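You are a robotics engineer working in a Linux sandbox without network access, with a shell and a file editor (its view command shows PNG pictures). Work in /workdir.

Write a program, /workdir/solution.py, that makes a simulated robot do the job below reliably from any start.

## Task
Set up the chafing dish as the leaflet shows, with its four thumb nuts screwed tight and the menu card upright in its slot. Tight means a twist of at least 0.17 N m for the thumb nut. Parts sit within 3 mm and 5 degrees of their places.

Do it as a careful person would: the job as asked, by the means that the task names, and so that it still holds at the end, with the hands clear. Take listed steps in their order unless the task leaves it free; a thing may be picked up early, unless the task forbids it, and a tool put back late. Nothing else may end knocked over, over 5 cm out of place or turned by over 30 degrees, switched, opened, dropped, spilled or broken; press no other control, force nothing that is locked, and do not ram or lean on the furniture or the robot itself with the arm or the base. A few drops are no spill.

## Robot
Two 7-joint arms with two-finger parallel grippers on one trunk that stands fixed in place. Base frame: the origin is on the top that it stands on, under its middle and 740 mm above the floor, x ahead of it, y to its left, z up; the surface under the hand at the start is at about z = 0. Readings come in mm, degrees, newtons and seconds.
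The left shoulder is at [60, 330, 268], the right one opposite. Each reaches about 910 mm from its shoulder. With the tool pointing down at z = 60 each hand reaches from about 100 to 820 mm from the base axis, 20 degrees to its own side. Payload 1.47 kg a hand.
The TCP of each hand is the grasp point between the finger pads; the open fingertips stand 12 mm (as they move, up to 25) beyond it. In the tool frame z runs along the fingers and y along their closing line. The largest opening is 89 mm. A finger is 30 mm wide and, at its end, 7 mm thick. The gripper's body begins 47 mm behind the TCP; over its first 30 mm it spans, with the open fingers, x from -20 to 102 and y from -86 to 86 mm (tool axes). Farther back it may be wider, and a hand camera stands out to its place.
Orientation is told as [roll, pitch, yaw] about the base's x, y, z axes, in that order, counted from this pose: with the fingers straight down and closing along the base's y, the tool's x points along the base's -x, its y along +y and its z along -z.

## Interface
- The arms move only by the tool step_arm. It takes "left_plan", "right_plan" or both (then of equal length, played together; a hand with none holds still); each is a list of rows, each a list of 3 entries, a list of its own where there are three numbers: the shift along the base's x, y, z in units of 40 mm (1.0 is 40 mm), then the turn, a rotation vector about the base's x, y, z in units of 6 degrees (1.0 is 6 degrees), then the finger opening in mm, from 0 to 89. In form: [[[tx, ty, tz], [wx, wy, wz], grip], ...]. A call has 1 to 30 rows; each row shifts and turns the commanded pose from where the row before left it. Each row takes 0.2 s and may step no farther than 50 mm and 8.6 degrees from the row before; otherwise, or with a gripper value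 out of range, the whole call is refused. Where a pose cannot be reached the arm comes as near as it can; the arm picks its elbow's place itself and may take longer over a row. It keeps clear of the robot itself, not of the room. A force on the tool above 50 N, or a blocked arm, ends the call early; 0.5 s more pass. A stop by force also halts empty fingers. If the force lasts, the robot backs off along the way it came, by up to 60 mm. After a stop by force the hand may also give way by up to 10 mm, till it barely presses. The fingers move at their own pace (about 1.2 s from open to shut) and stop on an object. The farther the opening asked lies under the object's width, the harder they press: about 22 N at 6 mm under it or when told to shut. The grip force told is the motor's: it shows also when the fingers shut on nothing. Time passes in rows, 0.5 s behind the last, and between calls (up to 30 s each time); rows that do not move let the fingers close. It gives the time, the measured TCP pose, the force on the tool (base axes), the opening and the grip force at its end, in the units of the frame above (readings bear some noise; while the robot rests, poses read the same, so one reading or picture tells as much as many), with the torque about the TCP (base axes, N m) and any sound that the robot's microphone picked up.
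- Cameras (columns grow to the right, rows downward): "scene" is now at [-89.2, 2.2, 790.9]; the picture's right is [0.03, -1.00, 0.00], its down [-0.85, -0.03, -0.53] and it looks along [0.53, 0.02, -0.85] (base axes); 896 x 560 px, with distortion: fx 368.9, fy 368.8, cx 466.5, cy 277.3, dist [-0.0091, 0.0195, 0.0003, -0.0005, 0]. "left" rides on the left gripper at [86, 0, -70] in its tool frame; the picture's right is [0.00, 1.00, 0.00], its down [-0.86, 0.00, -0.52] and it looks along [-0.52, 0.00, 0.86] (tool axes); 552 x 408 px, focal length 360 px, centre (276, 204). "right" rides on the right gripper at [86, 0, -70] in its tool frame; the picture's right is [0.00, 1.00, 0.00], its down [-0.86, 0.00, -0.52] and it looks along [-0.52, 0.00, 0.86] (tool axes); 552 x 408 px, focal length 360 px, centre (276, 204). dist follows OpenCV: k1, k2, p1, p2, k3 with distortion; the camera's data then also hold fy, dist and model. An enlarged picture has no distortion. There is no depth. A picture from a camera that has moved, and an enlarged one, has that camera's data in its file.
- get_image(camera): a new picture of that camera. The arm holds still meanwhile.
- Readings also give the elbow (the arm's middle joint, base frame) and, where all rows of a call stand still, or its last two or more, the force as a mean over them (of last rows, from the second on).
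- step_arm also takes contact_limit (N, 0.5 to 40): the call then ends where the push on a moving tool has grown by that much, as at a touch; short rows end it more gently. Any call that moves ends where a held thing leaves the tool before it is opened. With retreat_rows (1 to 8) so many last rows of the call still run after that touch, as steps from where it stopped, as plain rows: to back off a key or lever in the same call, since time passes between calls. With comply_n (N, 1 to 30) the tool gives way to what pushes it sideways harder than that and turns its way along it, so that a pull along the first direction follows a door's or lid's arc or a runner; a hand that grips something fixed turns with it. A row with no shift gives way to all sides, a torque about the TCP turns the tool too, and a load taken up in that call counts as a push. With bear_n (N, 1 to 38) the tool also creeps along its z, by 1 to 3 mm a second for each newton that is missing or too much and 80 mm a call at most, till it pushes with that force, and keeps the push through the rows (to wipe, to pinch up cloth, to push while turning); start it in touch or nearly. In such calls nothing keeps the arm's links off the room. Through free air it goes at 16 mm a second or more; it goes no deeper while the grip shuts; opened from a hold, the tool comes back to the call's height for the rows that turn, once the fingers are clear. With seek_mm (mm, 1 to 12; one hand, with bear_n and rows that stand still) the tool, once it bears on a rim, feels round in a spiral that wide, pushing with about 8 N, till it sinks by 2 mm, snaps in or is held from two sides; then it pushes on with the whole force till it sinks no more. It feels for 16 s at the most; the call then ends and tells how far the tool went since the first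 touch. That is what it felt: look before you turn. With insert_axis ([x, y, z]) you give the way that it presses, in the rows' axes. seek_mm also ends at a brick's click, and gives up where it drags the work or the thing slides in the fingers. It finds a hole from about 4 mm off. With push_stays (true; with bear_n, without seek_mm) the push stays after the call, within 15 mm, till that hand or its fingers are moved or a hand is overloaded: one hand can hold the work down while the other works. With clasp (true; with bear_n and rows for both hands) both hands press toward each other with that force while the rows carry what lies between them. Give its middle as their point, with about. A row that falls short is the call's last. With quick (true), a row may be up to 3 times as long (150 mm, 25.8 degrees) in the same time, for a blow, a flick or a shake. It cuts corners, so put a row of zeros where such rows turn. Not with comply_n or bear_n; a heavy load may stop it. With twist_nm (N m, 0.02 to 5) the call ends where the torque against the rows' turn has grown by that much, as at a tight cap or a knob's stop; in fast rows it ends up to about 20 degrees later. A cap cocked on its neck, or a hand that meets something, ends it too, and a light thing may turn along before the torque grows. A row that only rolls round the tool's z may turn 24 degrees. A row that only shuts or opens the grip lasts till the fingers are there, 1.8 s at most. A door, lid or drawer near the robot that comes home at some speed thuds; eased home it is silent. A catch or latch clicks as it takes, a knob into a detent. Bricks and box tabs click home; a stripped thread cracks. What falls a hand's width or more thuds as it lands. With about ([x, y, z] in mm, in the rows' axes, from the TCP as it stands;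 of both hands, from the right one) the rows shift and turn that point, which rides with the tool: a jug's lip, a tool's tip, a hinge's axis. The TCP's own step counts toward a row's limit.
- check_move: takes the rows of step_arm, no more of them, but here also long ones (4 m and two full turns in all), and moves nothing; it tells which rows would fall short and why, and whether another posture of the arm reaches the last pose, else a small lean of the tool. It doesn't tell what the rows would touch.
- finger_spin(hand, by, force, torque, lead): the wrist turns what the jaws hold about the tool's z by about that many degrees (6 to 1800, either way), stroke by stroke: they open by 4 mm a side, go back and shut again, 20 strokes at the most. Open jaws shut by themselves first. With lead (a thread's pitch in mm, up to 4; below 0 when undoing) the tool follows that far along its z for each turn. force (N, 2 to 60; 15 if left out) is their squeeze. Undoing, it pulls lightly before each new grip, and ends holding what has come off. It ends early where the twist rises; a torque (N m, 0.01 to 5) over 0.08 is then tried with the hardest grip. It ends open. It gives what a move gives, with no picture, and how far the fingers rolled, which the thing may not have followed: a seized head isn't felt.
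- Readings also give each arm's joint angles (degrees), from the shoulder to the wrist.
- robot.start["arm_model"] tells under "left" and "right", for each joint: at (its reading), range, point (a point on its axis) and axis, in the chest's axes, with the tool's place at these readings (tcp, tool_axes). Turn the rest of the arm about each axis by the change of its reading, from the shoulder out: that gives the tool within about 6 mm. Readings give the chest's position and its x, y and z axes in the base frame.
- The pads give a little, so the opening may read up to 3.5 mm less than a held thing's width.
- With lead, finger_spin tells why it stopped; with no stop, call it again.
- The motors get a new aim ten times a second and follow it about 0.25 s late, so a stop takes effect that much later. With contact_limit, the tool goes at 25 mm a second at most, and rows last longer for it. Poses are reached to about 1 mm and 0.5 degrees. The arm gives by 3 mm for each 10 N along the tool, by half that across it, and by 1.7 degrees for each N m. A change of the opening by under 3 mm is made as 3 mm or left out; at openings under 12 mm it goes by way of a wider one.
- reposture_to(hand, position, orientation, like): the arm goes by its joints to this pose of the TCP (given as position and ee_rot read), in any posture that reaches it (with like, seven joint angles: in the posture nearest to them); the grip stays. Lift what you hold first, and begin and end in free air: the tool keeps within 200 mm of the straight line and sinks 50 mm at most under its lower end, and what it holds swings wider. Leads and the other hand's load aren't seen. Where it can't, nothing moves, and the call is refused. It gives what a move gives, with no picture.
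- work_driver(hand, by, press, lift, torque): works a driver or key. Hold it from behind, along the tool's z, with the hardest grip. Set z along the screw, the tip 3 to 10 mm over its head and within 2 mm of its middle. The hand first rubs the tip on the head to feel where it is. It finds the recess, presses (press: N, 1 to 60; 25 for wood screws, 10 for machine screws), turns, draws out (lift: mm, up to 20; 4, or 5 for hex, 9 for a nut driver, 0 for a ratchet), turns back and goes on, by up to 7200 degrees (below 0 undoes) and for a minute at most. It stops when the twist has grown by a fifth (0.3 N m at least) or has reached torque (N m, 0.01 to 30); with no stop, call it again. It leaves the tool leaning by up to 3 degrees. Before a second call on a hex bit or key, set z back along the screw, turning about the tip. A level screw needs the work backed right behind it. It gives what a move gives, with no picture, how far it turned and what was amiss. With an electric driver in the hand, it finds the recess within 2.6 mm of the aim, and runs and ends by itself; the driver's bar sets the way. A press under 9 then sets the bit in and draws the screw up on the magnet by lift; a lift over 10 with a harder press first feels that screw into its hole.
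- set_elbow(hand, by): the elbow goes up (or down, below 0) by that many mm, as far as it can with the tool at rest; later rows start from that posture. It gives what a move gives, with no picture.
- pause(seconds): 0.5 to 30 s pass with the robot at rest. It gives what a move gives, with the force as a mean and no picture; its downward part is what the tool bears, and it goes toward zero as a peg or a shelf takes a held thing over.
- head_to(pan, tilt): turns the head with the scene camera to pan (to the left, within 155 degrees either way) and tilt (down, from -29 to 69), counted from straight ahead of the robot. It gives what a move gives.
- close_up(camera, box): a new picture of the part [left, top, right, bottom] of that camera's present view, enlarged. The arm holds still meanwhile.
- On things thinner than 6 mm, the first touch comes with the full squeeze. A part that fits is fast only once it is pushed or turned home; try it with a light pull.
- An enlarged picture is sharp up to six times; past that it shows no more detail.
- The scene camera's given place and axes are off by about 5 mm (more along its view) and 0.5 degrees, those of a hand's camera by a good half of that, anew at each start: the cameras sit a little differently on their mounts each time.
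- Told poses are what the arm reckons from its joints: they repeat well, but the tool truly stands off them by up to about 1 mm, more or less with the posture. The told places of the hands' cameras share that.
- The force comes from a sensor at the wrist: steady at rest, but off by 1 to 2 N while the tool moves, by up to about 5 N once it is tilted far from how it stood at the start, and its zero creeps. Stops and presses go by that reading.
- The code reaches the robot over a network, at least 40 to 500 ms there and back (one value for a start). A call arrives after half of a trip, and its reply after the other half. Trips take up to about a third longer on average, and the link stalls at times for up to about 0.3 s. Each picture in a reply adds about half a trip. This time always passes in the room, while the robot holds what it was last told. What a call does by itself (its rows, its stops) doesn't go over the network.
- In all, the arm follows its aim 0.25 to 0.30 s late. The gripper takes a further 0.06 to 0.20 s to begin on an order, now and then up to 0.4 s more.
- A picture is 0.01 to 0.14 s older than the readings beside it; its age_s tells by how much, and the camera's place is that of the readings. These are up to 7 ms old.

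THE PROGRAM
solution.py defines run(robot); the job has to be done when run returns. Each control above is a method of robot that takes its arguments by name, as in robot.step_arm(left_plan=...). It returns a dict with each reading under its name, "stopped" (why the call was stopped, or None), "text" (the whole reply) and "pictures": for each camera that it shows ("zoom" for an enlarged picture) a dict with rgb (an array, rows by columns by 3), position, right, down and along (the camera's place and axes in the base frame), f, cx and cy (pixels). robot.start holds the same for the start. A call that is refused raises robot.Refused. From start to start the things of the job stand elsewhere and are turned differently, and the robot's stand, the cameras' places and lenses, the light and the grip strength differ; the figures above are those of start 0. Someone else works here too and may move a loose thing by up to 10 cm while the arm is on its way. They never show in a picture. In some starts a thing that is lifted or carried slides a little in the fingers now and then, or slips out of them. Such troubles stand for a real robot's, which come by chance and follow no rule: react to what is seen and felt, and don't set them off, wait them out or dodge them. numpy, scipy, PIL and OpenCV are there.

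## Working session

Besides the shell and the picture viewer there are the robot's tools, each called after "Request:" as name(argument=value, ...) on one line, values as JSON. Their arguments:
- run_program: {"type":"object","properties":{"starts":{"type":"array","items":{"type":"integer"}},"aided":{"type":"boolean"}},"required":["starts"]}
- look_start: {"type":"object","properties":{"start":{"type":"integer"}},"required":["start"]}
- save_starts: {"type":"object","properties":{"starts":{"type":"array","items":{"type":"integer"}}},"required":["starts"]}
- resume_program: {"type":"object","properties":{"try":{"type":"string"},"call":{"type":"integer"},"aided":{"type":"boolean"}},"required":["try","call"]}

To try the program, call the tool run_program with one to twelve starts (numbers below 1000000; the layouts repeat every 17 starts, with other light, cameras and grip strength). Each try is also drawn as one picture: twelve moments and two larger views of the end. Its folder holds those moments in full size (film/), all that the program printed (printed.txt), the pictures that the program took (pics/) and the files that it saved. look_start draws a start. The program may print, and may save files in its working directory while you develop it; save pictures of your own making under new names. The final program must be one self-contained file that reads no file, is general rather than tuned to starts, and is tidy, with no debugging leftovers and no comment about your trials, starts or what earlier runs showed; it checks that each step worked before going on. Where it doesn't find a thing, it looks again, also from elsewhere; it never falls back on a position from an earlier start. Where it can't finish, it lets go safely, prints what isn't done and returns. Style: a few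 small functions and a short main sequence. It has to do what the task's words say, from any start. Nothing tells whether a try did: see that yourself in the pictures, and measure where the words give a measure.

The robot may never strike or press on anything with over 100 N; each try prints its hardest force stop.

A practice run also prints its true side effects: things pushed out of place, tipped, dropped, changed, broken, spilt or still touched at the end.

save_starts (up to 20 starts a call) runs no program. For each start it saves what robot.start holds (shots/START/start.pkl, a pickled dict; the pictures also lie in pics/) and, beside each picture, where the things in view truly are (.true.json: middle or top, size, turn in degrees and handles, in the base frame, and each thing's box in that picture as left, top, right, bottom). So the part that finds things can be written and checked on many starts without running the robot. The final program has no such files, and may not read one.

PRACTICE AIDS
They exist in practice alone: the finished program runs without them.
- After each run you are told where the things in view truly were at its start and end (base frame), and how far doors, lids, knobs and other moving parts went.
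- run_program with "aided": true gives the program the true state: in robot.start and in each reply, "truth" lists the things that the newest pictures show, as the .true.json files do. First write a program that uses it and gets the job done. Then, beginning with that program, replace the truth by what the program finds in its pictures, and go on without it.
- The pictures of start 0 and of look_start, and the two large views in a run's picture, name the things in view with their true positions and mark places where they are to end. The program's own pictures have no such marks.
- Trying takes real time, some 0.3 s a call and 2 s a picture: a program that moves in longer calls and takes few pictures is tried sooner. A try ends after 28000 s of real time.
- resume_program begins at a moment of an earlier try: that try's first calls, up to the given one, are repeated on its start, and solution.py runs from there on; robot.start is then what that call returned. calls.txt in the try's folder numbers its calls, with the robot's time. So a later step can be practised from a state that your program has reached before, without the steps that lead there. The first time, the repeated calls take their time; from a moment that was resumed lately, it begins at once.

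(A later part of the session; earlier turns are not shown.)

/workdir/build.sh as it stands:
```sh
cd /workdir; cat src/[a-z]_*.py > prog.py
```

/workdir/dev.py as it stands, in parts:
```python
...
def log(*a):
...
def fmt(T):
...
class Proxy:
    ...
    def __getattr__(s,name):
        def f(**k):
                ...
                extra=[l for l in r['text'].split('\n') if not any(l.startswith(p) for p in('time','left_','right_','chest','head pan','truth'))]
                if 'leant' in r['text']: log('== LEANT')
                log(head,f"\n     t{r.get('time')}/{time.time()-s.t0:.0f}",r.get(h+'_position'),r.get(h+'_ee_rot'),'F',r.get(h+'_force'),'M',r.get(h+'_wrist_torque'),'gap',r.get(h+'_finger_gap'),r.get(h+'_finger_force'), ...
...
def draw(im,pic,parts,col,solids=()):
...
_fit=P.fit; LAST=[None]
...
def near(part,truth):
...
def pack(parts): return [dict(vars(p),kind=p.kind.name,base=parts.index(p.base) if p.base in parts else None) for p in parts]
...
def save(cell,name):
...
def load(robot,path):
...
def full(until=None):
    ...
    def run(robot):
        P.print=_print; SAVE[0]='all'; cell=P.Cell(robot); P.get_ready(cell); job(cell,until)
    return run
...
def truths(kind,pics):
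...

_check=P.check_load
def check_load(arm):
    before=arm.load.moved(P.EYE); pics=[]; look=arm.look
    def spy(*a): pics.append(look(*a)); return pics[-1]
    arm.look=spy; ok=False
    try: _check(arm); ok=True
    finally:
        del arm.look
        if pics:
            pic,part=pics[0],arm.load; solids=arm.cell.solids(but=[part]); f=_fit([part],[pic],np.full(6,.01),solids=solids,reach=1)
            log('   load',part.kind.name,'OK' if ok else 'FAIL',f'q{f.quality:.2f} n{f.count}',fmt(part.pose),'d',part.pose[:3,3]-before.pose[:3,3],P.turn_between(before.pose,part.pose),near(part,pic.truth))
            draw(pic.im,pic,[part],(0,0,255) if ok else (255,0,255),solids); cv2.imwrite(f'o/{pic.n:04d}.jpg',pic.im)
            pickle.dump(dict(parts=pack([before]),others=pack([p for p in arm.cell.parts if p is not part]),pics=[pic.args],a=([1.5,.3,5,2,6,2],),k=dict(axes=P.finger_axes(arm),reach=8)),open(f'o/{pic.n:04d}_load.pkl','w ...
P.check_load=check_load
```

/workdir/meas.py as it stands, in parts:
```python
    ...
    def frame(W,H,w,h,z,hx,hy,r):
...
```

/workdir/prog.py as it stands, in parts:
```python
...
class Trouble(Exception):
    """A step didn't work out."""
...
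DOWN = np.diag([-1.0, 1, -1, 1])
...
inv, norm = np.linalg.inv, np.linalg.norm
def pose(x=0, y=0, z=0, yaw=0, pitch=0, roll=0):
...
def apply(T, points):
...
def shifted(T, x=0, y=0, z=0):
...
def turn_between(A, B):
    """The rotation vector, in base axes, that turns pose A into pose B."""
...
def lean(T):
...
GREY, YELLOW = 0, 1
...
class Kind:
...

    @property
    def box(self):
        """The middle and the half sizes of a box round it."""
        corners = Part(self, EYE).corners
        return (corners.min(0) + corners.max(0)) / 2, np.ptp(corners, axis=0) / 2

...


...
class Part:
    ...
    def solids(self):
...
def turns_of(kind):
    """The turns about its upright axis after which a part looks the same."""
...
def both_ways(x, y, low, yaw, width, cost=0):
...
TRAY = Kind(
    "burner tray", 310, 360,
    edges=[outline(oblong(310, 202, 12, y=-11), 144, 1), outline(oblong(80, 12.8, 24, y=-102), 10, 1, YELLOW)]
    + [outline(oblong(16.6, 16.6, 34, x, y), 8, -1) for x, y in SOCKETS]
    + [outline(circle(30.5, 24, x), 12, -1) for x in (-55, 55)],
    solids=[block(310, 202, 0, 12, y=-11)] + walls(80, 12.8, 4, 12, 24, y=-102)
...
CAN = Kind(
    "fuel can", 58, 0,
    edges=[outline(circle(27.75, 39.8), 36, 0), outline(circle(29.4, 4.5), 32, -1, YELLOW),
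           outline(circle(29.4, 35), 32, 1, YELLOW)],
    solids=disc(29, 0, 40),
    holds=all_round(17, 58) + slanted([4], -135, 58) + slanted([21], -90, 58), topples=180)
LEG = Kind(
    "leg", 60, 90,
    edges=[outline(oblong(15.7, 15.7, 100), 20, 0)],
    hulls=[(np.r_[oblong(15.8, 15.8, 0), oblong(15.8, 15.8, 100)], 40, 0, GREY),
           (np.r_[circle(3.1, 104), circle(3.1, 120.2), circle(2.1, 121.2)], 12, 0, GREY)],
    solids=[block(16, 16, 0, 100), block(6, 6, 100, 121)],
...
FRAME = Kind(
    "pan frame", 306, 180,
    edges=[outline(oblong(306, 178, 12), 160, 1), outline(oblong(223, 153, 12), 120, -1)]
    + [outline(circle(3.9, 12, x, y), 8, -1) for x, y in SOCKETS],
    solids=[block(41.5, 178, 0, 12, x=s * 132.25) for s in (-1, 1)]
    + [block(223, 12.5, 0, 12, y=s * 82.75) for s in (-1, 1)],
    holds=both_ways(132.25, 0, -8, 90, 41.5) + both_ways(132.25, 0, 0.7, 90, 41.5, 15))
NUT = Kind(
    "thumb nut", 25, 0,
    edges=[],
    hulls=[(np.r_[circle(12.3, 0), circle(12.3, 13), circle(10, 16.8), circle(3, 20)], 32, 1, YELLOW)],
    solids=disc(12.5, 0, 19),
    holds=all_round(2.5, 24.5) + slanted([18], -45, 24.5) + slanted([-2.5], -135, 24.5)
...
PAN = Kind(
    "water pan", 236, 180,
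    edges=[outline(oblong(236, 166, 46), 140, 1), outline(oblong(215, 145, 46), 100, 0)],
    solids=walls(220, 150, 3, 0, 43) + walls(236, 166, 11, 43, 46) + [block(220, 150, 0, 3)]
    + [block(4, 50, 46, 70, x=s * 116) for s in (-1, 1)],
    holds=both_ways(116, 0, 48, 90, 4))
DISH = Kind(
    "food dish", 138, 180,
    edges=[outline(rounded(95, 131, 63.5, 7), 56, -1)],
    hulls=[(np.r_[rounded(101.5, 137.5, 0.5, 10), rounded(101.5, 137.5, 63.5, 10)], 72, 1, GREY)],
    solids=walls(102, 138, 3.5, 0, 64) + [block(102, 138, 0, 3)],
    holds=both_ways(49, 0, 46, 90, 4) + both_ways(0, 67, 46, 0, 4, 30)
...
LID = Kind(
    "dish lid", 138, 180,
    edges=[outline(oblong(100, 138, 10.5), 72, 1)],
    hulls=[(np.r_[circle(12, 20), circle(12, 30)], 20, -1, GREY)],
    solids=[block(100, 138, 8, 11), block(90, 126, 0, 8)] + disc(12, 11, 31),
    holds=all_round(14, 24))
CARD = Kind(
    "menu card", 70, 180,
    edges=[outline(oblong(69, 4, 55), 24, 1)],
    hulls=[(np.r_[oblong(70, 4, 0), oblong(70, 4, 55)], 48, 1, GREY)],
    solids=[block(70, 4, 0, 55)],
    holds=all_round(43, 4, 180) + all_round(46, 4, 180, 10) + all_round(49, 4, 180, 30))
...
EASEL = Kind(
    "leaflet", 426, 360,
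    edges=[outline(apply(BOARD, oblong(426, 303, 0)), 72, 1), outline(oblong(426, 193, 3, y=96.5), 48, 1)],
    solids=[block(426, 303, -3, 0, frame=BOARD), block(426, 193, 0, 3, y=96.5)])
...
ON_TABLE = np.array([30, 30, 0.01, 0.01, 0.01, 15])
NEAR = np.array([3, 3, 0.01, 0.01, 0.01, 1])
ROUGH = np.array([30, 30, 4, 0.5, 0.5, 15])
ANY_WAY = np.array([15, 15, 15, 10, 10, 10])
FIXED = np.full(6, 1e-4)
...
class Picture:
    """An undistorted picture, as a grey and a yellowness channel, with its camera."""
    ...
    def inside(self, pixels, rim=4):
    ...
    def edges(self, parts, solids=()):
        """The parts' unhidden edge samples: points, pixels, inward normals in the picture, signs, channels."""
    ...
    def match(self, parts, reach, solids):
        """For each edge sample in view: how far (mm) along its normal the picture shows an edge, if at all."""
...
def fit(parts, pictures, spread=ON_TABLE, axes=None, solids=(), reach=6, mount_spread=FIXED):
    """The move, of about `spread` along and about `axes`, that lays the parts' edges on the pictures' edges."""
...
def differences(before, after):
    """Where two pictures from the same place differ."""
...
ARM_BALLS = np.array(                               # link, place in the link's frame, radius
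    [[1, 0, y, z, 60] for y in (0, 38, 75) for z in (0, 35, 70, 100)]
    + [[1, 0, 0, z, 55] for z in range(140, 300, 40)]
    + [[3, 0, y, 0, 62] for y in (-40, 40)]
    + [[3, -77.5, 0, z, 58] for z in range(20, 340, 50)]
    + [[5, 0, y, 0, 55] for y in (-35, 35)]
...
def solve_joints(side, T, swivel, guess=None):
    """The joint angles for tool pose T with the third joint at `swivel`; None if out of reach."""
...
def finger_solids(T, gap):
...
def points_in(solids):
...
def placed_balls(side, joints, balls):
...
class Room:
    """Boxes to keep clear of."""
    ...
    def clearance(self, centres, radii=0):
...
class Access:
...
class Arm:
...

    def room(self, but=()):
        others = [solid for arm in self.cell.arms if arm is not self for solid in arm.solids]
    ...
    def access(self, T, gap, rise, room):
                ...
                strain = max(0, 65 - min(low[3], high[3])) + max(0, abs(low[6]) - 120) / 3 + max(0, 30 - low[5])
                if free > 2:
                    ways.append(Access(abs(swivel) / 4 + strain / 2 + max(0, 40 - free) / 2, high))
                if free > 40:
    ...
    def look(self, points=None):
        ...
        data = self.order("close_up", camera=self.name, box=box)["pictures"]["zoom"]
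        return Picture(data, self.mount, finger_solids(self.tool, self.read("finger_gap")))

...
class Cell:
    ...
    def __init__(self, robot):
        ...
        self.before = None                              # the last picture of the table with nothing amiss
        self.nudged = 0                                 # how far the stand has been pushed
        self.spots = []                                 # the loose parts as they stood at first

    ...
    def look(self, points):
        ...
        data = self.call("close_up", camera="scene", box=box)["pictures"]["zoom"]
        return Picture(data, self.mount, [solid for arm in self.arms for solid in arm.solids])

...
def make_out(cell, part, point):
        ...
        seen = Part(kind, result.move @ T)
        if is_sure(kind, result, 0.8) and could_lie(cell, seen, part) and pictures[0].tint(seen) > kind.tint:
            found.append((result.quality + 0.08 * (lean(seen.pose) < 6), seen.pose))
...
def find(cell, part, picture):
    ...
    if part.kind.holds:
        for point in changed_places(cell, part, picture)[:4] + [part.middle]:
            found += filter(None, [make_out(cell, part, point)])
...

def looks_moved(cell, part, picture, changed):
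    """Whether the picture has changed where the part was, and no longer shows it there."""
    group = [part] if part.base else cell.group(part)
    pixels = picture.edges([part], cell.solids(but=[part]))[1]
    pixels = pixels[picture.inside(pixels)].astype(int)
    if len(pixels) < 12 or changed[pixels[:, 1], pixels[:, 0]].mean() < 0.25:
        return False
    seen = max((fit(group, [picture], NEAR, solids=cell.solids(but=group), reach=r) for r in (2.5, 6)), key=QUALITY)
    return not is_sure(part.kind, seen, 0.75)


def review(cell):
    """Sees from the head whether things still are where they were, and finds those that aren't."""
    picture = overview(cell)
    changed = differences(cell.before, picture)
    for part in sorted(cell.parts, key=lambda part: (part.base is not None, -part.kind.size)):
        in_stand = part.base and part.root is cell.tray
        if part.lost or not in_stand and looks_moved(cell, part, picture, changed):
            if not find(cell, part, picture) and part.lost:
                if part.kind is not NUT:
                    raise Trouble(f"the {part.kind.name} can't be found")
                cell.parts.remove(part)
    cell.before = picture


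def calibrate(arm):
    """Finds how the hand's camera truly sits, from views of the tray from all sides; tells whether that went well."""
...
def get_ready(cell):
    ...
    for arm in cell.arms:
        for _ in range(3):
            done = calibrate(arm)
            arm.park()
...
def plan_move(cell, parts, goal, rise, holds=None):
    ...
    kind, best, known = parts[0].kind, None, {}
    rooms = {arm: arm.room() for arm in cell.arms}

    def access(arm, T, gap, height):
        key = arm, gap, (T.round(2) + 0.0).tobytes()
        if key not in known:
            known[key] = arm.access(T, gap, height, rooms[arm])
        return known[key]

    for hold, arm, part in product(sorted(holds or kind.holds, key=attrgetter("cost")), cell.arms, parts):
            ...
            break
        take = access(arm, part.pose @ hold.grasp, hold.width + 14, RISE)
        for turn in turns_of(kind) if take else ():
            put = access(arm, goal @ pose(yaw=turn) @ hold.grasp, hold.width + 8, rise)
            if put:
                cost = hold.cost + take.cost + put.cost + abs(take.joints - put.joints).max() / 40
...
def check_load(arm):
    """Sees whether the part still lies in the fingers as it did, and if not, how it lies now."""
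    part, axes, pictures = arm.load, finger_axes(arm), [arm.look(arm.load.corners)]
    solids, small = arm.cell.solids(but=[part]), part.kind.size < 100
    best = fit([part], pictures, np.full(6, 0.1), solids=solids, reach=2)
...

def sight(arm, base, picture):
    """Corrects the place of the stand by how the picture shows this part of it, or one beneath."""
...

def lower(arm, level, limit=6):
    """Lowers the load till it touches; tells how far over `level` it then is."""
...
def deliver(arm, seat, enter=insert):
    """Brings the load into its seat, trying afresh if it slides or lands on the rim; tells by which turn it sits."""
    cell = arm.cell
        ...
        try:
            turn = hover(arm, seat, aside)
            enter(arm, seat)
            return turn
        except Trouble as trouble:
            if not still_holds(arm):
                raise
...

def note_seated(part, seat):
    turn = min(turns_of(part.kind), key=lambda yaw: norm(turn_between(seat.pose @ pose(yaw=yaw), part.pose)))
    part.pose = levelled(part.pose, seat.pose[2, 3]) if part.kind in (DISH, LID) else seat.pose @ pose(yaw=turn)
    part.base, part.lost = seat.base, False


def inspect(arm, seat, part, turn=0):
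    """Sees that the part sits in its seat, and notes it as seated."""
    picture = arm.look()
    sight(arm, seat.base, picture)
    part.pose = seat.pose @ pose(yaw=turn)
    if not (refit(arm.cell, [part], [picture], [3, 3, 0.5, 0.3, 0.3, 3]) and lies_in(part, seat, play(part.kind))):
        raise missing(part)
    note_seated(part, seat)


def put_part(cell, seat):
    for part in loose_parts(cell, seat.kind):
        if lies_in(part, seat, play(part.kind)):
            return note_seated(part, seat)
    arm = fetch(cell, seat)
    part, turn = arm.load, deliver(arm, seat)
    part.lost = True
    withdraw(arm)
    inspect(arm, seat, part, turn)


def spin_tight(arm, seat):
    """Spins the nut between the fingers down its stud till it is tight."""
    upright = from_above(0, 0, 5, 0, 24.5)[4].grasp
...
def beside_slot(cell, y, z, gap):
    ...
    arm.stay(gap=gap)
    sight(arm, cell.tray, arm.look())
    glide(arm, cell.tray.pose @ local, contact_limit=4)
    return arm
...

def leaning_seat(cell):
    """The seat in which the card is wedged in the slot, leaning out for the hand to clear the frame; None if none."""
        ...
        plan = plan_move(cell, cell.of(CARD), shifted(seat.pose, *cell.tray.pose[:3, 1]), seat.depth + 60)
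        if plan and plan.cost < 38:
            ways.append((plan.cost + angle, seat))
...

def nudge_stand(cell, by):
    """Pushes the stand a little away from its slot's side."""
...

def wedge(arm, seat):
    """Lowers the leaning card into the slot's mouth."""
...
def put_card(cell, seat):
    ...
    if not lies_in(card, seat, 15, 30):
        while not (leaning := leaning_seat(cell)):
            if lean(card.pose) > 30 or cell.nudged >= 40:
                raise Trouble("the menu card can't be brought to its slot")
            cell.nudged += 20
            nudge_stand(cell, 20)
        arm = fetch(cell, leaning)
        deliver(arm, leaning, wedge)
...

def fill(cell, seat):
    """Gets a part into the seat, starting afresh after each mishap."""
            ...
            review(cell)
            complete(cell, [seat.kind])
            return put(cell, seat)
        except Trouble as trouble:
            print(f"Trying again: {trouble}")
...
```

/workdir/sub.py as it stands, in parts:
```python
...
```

View /workdir/v/a.png

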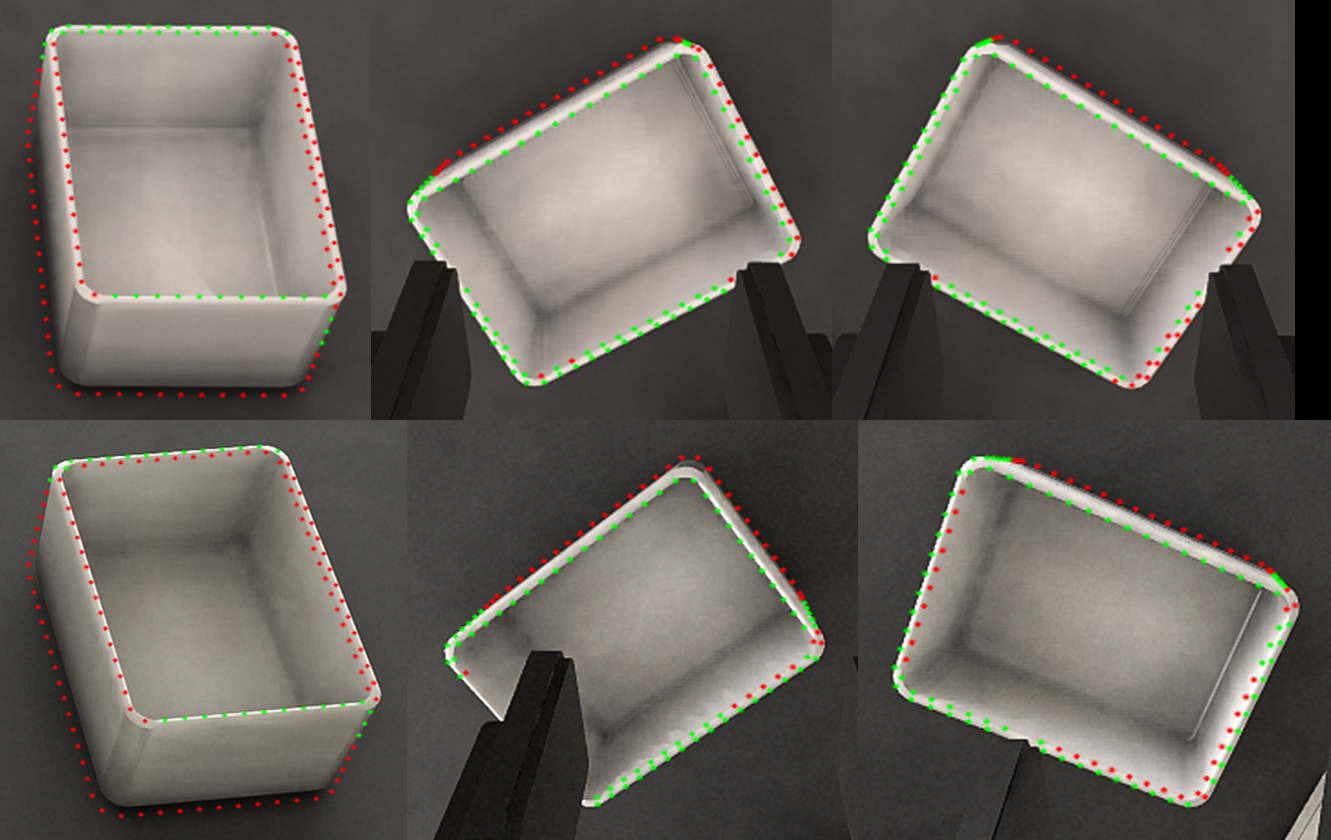

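```bash
cd /workdir && export OMP_NUM_THREADS=1 && cat > /tmp/t.py <<'EOF'
from rec import *
R=[]
for f in ['runs/025_start35/o/0483_make.pkl','runs/025_start35/o/0506_make.pkl','runs/025_start47/o/0568_make.pkl','runs/025_start47/o/0686_make.pkl','runs/025_start47/o/0742_make.pkl']:
    d=rec(f); t=min(d['truth'],key=lambda a:norm(a[0]-d['a'][0]))
    for pic in d['pics']: R.append(dict(parts=[Part(DISH,pose(t[0][0],t[0][1],0,t[1]))],pics=[pic]))
R+=[rec(f'runs/025_start47/o/{n}_dish.pkl') for n in('0404','0406','0409')]
def setk(p):
    DISH.edges=[outline(rounded(p['iw'],p['iw']+36,p['iz'],p['ir']),56,-1)]
    DISH.hulls=[(np.r_[rounded(p['bw'],p['bw']+36,p['bz'],p['br']),rounded(p['ow'],p['ow']+36,p['oz'],p['or'])],72,1,GREY)]
p=dict(iw=95,iz=63.5,ir=7,bw=101.5,bz=.5,br=10,ow=101.5,oz=63.5); p['or']=10
def score():
    t=0
    for d in R:
        r=fit(d['parts'],d['pics'],NEAR,reach=4); parts=[d['parts'][0].moved(r.move)]
        pts,n,off,found=d['pics'][0].match(parts,1.5,[]); t+=(found*np.exp(-(off/.6)**2)).mean()
    return t/len(R)
for bz,bw in [(.5,101.5),(.5,99),(.5,97),(.5,95),(.5,93),(4,101.5),(4,99),(4,97),(7,101.5),(7,99),(10,101.5)]:
    setk({**p,'bw':bw,'bz':bz}); print(bz,bw,round(score(),3))
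EOF
python /tmp/t.py
```

```text
0.5 101.5 0.511
0.5 99 0.557
0.5 97 0.571
0.5 95 0.546
0.5 93 0.501
4 101.5 0.517
4 99 0.61
4 97 0.567
7 101.5 0.552
7 99 0.588
10 101.5 0.568
```

```bash
cd /workdir && export OMP_NUM_THREADS=1 && cat > /tmp/e.py <<'EOF'
from sub import *
sub('b','rounded(101.5, 137.5, 0.5, 10)','rounded(99, 135, 4, 9)')
sub('b','''    holds=both_ways(132.25, 0, -8, 90, 41.5) + both_ways(132.25, 0, 0.7, 90, 41.5, 15))''',
'''    holds=[hold for (low, cost), off in product(((-8, 0), (0.7, 15)), (0, -22, 22, -44, 44))
           for hold in both_ways(132.25, off, low, 90, 41.5, cost + abs(off) / 2)
           + both_ways(off, 82.75, low, 0, 12.5, cost + abs(off) / 2 + 60)])''')
sub('d','''    [[1, 0, y, z, 60] for y in (0, 38, 75) for z in (0, 35, 70, 100)]''','''    [[1, 0, y, z, radius] for y, radius in ((0, 60), (38, 64), (72, 68)) for z in (0, 35, 70, 100)]''')
sub('e','''                if free > 2:
                    ways.append(Access(abs(swivel) / 4 + strain / 2 + max(0, 40 - free) / 2, high))''',
'''                if free > -6:
                    ways.append(Access(abs(swivel) / 4 + strain / 2 + max(0, 40 - free) / 2 + 5 * max(0, 8 - free), high))''')
sub('e','''        return Picture(data, self.mount, [solid for arm in self.arms for solid in arm.solids])''',
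'''        return Picture(data, self.mount, [solid for arm in self.arms for solid in arm.solids + arm.fingers])''')
sub('e','''        return Picture(data, self.mount, finger_solids(self.tool, self.read("finger_gap")))''','''        return Picture(data, self.mount, self.fingers)''')
sub('e','''    def room(self, but=()):''','''    @property
    def fingers(self):
        return finger_solids(self.tool, self.read("finger_gap"))

    def room(self, but=()):''')
sub('g','''    rooms = {arm: arm.room() for arm in cell.arms}

    def access(arm, T, gap, height):
        key = arm, gap, (T.round(2) + 0.0).tobytes()
        if key not in known:
            known[key] = arm.access(T, gap, height, rooms[arm])
        return known[key]
''','''    rooms = {(arm, held): arm.room(but=parts * held) for arm in cell.arms for held in (False, True)}

    def access(arm, T, gap, height, held):
        key = arm, gap, (T.round(2) + 0.0).tobytes()
        if key not in known:
            known[key] = arm.access(T, gap, height, rooms[arm, held])
        return known[key]
''')
sub('g','hold.width + 14, RISE)\n        for turn','hold.width + 14, RISE, False)\n        for turn')
sub('g','hold.width + 8, rise)\n            if put','hold.width + 8, rise, True)\n            if put')
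EOF
python /tmp/e.py; sh build.sh; cat > /tmp/t.py <<'EOF'
import dev,time; from prog import *
import prog as P
dev.log=lambda *a: None
for r in ('025_start40','025_start41','021_start4','021_start9'):
    cell=dev.load(None,r+'/s/frame.pkl'); cell.spots=getattr(cell,'spots',[]); f=cell.of(FRAME)[0]; t=time.time()
    plan=plan_move(cell,[f],cell.tray.pose@pose(z=112),81); arm=plan.arm
    q=solve_joints(1,f.pose@plan.hold.grasp,plan.joints[2],plan.joints)
    print(r,arm.name,round(plan.cost),dev.fmt(plan.hold.grasp@DOWN),q.round(),round(Room(cell.of(EASEL)[0].solids).clearance(*placed_balls(1,q,ARM_BALLS)),1),round(time.time()-t))
cell=dev.load(None,'025_start40/s/failed.pkl'); f=cell.of(FRAME)[0]; t=time.time(); print(dev.fmt(f.pose))
plan=plan_move(cell,[f],cell.tray.pose@pose(z=112),81)
print(plan and (plan.arm.name,round(plan.cost),dev.fmt(plan.hold.grasp@DOWN),plan.joints.round()),round(time.time()-t))
for r in ('025_start35/s/card','025_start47/s/card','021_start5/s/pan'):
  for by in (0,20,30,40):
    cell=dev.load(None,r+'.pkl'); move_all(cell.group(cell.tray),pose(*by*cell.tray.pose[:3,1])); out=[]
    for angle in (15,17,19):
        sunk = (4.8 - 4 * np.cos(np.radians(angle))) / np.sin(np.radians(angle))
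        local = SLOT @ pose(y=-2.4, z=12, roll=angle) @ pose(y=2, z=-sunk)
        seat = Seat(CARD, cell.tray, shifted(local, y=0.7), sunk, 1)
        plan = plan_move(cell, cell.of(CARD), shifted(seat.pose, *cell.tray.pose[:3, 1]), seat.depth + 60)
        out.append(plan and f'{plan.arm.name} {plan.cost:.0f} {dev.fmt(plan.hold.grasp@DOWN)}')
    print(r,by,*out)
EOF
python /tmp/t.py
```

```text
025_start40 right 90 (132.2 25.6 28.5|-0.0 24.0 90.0) [ 24.  53. -20.  81.  50.  36. -67.] 5.5 1
025_start41 right 111 (132.2 47.6 28.5|-0.0 24.0 90.0) [ 31.  55. -40.  86.  70.  49. -87.] 4.6 1
021_start4 right 85 (132.2 47.6 28.5|-0.0 24.0 90.0) [ 22.  52. -20.  82.  51.  38. -72.] 11.4 1
021_start9 right 56 (132.2 23.8 27.0|0.0 12.0 90.0) [  8.  60.   0.  61.  10.  50. -46.] 11.4 1
(519.2 -157.1 35.9|16.3 -3.8 -42.5)
('right', 33, '(132.2 23.8 18.3|0.0 12.0 90.0)', array([ 28.,  19., -20., 105.,   8.,  51., 137.])) 0
025_start35/s/card 0 left 70 (3.9 0.0 77.5|0.0 24.0 0.0) None None
025_start35/s/card 20 left 54 (2.0 0.0 76.1|0.0 12.0 0.0) left 43 (3.9 0.0 74.5|0.0 24.0 0.0) left 43 (3.9 0.0 71.5|0.0 24.0 0.0)
025_start35/s/card 30 left 47 (2.0 0.0 76.1|0.0 12.0 0.0) left 36 (3.9 0.0 74.5|0.0 24.0 0.0) left 34 (3.9 0.0 71.5|0.0 24.0 0.0)
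025_start35/s/card 40 left 41 (0.0 0.0 73.6|0.0 0.0 180.0) left 28 (2.0 -0.0 73.1|0.0 -12.0 180.0) left 27 (3.9 0.0 71.5|0.0 24.0 0.0)
025_start47/s/card 0 left 62 (3.9 0.0 77.5|0.0 24.0 0.0) None None
025_start47/s/card 20 left 49 (2.0 -0.0 76.1|0.0 -12.0 180.0) left 37 (3.9 0.0 74.5|0.0 24.0 0.0) left 34 (3.9 0.0 71.5|0.0 24.0 0.0)
025_start47/s/card 30 left 44 (0.0 0.0 73.6|0.0 0.0 180.0) left 30 (2.0 -0.0 73.1|0.0 -12.0 180.0) left 27 (3.9 0.0 71.5|0.0 24.0 0.0)
025_start47/s/card 40 left 40 (0.0 0.0 73.6|0.0 0.0 180.0) left 24 (0.0 0.0 70.6|0.0 0.0 180.0) left 20 (2.0 -0.0 70.1|0.0 -12.0 180.0)
021_start5/s/pan 0 left 29 (2.0 -0.0 73.1|0.0 -12.0 180.0) left 24 (2.0 -0.0 70.1|0.0 -12.0 180.0) left 29 (3.9 0.0 71.5|0.0 24.0 0.0)
021_start5/s/pan 20 left 22 (0.0 0.0 70.6|0.0 0.0 0.0) left 17 (2.0 -0.0 70.1|0.0 -12.0 180.0) left 21 (2.0 -0.0 70.1|0.0 -12.0 180.0)
021_start5/s/pan 30 left 19 (0.0 0.0 70.6|0.0 0.0 0.0) left 14 (2.0 -0.0 70.1|0.0 -12.0 180.0) left 17 (2.0 -0.0 70.1|0.0 -12.0 180.0)
021_start5/s/pan 40 left 17 (0.0 0.0 70.6|0.0 0.0 0.0) left 13 (2.0 -0.0 70.1|0.0 -12.0 180.0) left 14 (0.0 0.0 67.6|0.0 0.0 180.0)
```

```bash
cd /workdir && export OMP_NUM_THREADS=1 && python - <<'EOF'
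import json; from prog import *
for i in range(17):
    T=json.load(open(f'/workdir/shots/{i}/pics/000_scene.true.json'))['things']
    t=[a for a in T if a['name']=='burner tray'][0]; tray=pose(*t['centre'][:2],0,t['yaw'])@pose(y=11)
    w=apply(tray@SLOT@pose(roll=17),[0,0,320])
    print(i,[round(norm(w-[60,s*330,268])) for s in(1,-1)],end='; ')
EOF
```

```text
0 [668, 686]; 1 [730, 817]; 2 [665, 701]; 3 [685, 690]; 4 [678, 728]; 5 [703, 804]; 6 [684, 714]; 7 [669, 705]; 8 [684, 736]; 9 [693, 704]; 10 [707, 744]; 11 [683, 712]; 12 [649, 688]; 13 [723, 788]; 14 [699, 703]; 15 [693, 716]; 16 [667, 724]; 
```

```bash
cd /workdir && export OMP_NUM_THREADS=1 && cat > /tmp/e.py <<'EOF'
from sub import *
sub('c','''NEAR = np.array([3, 3, 0.01, 0.01, 0.01, 1])
''','''NEAR = np.array([3, 3, 0.01, 0.01, 0.01, 1])
STILL = NEAR / 3
''')
between('f','def looks_moved(','def calibrate','''def looks_moved(cell, part, picture, changed):
    """Whether the picture has changed where the part was in plain view, and a closer look doesn't show it there."""
    pixels = picture.edges([part], cell.solids(but=[part]))[1]
    plain = len(pixels) > (0.7 * len(picture.edges([part])[1]) if part.base else 12)
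    pixels = pixels[picture.inside(pixels)].astype(int)
    if not plain or len(pixels) < 12 or changed[pixels[:, 1], pixels[:, 0]].mean() < 0.25:
        return False
    if part.base:
        return not is_sure(part.kind, fit([part], [cell.look(part.corners)], NEAR, solids=cell.solids(but=[part])), 0.75)
    return not refit(cell, cell.group(part), [cell.look(part.corners)], reach=12)


def review(cell):
    """Sees from the head whether things still are where they were, and finds those that aren't."""
    picture, mishap = overview(cell), any(part.lost for part in cell.parts)
    changed = differences(cell.before, picture)
    for part in sorted(cell.parts, key=lambda part: (not part.lost, part.base is not None, -part.kind.size)):
        if part.lost or (mishap or part.root is not cell.tray) and looks_moved(cell, part, picture, changed):
            if not find(cell, part, picture) and part.lost:
                if part.kind is not NUT:
                    raise Trouble(f"the {part.kind.name} can't be found")
                cell.parts.remove(part)
    cell.before = picture


''')
sub('f','''        for point in changed_places(cell, part, picture)[:4] + [part.middle]:''','''        points = changed_places(cell, part, picture)[:4]
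        for point in points + [part.middle] if part.lost and not part.base else [part.middle] + points:''')
sub('f','is_sure(kind, result, 0.8) and could_lie','is_sure(kind, result, 0.95) and could_lie')
sub('g','''    part, axes, pictures = arm.load, finger_axes(arm), [arm.look(arm.load.corners)]
''','''    part, axes = arm.load, finger_axes(arm)
    pictures = [arm.look(part.corners), arm.cell.look(part.corners)]
''')
between('g','def sight(','def lower','''def sight(arm, picture):
    """Corrects the place of the stand by how the picture shows it."""
    cell, stand = arm.cell, arm.cell.group(arm.cell.tray)
    if arm.load:
        picture.fingers += [(frame, half + 4) for frame, half in arm.load.solids]
    if refit(cell, stand, [picture], STILL, reach=2.5) or refit(cell, stand, [picture], NEAR):
        cell.tray.lost = False
    elif picture.inside(picture.edges(stand, cell.solids(but=stand))[1]).sum() > 40:
        raise missing(cell.tray)


def hover(arm, seat, aside):
    """Brings the load, by eye, to just over its seat."""
    turn = carry(arm, seat.pose, seat.depth + 60)
    for height, slack in ((18, 2), (5, 0.4)):
        sight(arm, arm.look())
        check_load(arm)
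        settle(arm, shifted(seat.pose @ pose(yaw=turn), *aside, seat.depth + height), slack)


''')
sub('g','''    """Brings the load into its seat, trying afresh if it slides or lands on the rim; tells by which turn it sits."""''','''    """Brings the load into its seat, trying afresh if it slides or lands on the rim."""''')
sub('g','''        try:
            turn = hover(arm, seat, aside)
            enter(arm, seat)
            return turn
''','''        if not way_over(arm, seat.pose, seat.depth + 60):
            break
        try:
            hover(arm, seat, aside)
            return enter(arm, seat)
''')
between('h','def note_seated','def spin_tight','''def note_seated(part, seat):
    turn = min(turns_of(part.kind), key=lambda yaw: norm(turn_between(seat.pose @ pose(yaw=yaw), part.pose)))
    part.pose = levelled(part.pose, seat.pose[2, 3]) if part.kind in (PAN, DISH, LID) else seat.pose @ pose(yaw=turn)
    part.base, part.lost = seat.base, False


def inspect(arm, seat, part):
    """Sees that the part sits in its seat, and notes it as seated."""
    pictures = [arm.look(), arm.cell.look(part.corners)]
    sight(arm, pictures[0])
    note_seated(part, seat)
    if not (refit(arm.cell, [part], pictures, [2, 2, 0.5, 0.3, 0.3, 2]) and lies_in(part, seat, play(part.kind))):
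        raise missing(part)
    note_seated(part, seat)


def put_part(cell, seat):
    for part in loose_parts(cell, seat.kind):
        if lies_in(part, seat, play(part.kind)):
            return note_seated(part, seat)
    arm = fetch(cell, seat)
    part = arm.load
    deliver(arm, seat)
    part.lost = True
    withdraw(arm)
    inspect(arm, seat, part)


''')
sub('h','''    for _ in range(3):
        loose = loose_parts''','''    complete(cell, [seat.kind])
    for _ in range(3):
        loose = loose_parts''')
sub('h','    sight(arm, cell.tray, arm.look())\n    glide(arm, cell.tray.pose @ local','    sight(arm, arm.look())\n    glide(arm, cell.tray.pose @ local')
sub('h','def leaning_seat(cell):','def leaning_seat(cell, bother=60):')
sub('h','plan.cost < 38','plan.cost < bother')
between('h','def nudge_stand','def wedge','''def slot_in_reach(cell):
    """Whether a hand will be able to lean the card into its slot once the frame is on."""
    cell.parts.append(Part(FRAME, cell.tray.pose @ pose(z=112)))
    seat = leaning_seat(cell, 32)
    cell.parts.pop()
    return seat is not None


def drag_tray(cell, goal):
    """Slides the empty tray to `goal` by its two rings."""
    plan = plan_move(cell, [cell.tray], goal, RISE, both_ways(0, 0, 14, 90, 56))
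    if not plan or Room(cell.solids(but=[cell.tray])).clearance(points_in(Part(TRAY, goal).solids)) < 3:
        raise Trouble("there is no room to slide the burner tray")
    arm = plan.arm
    approach(plan)
    arm.stay(gap=0)
    arm.slide(goal @ plan.hold.grasp, pace=4, contact_limit=35)
    cell.tray.pose = levelled(arm.tool @ inv(plan.hold.grasp))
    withdraw(arm)
    sight(arm, arm.look())


''')
sub('h','''        while not (leaning := leaning_seat(cell)):
            if lean(card.pose) > 30 or cell.nudged >= 40:
                raise Trouble("the menu card can't be brought to its slot")
            cell.nudged += 20
            nudge_stand(cell, 20)
''','''        if not (leaning := leaning_seat(cell)):
            raise Trouble("the menu card can't be brought to its slot")
''')
sub('e','''        self.nudged = 0                                 # how far the stand has been pushed
''','')
between('i','def fill(',None,'''def persist(cell, step, goal):
    """Does a step, starting afresh after each mishap."""
    for _ in range(7):
        try:
            clear_hands(cell)
            review(cell)
            return step(cell, goal)
        except Trouble as trouble:
            print(f"Trying again: {trouble}")
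    raise Trouble("it still doesn't work")


def fill(cell, seat):
    persist(cell, {NUT: put_nut, CARD: put_card}.get(seat.kind, put_part), seat)


def set_tray(cell):
    if not slot_in_reach(cell):
        with suppress(Trouble):
            persist(cell, drag_tray, cell.tray.pose @ pose(y=40))


def run(robot):
    cell = Cell(robot)
    try:
        get_ready(cell)
        set_tray(cell)
        while seat := next(open_seats(cell), None):
            fill(cell, seat)
    except Trouble as trouble:
        print(f"Giving up: {trouble}")
        left = [seat.kind for seat in open_seats(cell)] if cell.spots else [CAN, LEG, FRAME, NUT, PAN, DISH, LID, CARD]
        print("Not in place:", ", ".join(kind.name for kind in left))
    with suppress(Trouble):
        clear_hands(cell)
''')
sub('dev.py','P.get_ready(cell); job','P.get_ready(cell); save(cell,"ready"); P.set_tray(cell); job')
between('dev.py','_check=P.check_load',None,'''_check=P.check_load
def check_load(arm):
    before=arm.load.moved(P.EYE); pics=[]; look=arm.look; head=arm.cell.look
    def spy(*a): pics.append(look(*a)); return pics[-1]
    def spy2(*a): pics.append(head(*a)); return pics[-1]
    arm.look=spy; arm.cell.look=spy2; ok=False
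    try: _check(arm); ok=True
    finally:
        del arm.look, arm.cell.look
        if len(pics)>1:
            part=arm.load; solids=arm.cell.solids(but=[part]); fs=[_fit([part],[pic],np.full(6,.01),solids=solids,reach=1) for pic in pics]
            log('   load',part.kind.name,'OK' if ok else 'FAIL',*[f'q{f.quality:.2f} n{f.count}' for f in fs],fmt(part.pose),'d',(part.pose[:3,3]-before.pose[:3,3]).round(1),P.turn_between(before.pose,part.pose).round(1),near(part,pics[0].truth+pics[1].truth),f'vs{P.lean(part.pose):.0f}')
            for pic in pics: draw(pic.im,pic,[part],(0,0,255) if ok else (255,0,255),solids); cv2.imwrite(f'o/{pic.n:04d}.jpg',pic.im)
            pickle.dump(dict(parts=pack([before]),others=pack([p for p in arm.cell.parts if p is not part]),pics=[pic.args for pic in pics],a=([1.5,.3,5,2,6,2],),k=dict(axes=P.finger_axes(arm),reach=8),truth=truths(part.kind,pics)),open(f'o/{pics[0].n:04d}_load.pkl','wb'))
P.check_load=check_load
''')
sub('dev.py',"if 'leant' in r['text']: log('== LEANT')","if 'leant' in r['text']: log('== LEANT',r['text'].split('leant')[1].split('\\n')[0])")
EOF
python /tmp/e.py; sh build.sh; python -m pyflakes prog.py 2>/dev/null; python -c "import dev"; cat > solution.py <<'EOF'
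import sys; sys.path.insert(0,'/workdir')
import dev
dev.SKIP+=['nut']
run=dev.full()
EOF
```

```text
(no output)
```

```bash
cd /workdir && ls && cat solution.py && wc -l src/* prog.py
```

```text
__pycache__
aid.py
asm.py
build.sh
cal0.pkl
core.py
dev.py
dv.py
ev.sh
exp.py
grid.py
hits.py
kin.py
lg.sh
ll.sh
log.txt
meas.py
meas2.py
mo.py
mont.py
pics
prog.py
qs.py
rec.py
runs
shots
solution.py
src
src_ctx5a
start0
sub.py
sv.py
t1.py
tune.py
tv.py
v
import sys; sys.path.insert(0,'/workdir')
import dev
dev.SKIP+=['nut']
run=dev.full()
    72 src/a_geometry.py
   225 src/b_parts.py
   234 src/c_vision.py
   108 src/d_reach.py
   190 src/e_robot.py
   261 src/f_finding.py
   301 src/g_handling.py
   192 src/h_steps.py
    58 src/i_job.py
  1641 prog.py
  3282 total
```

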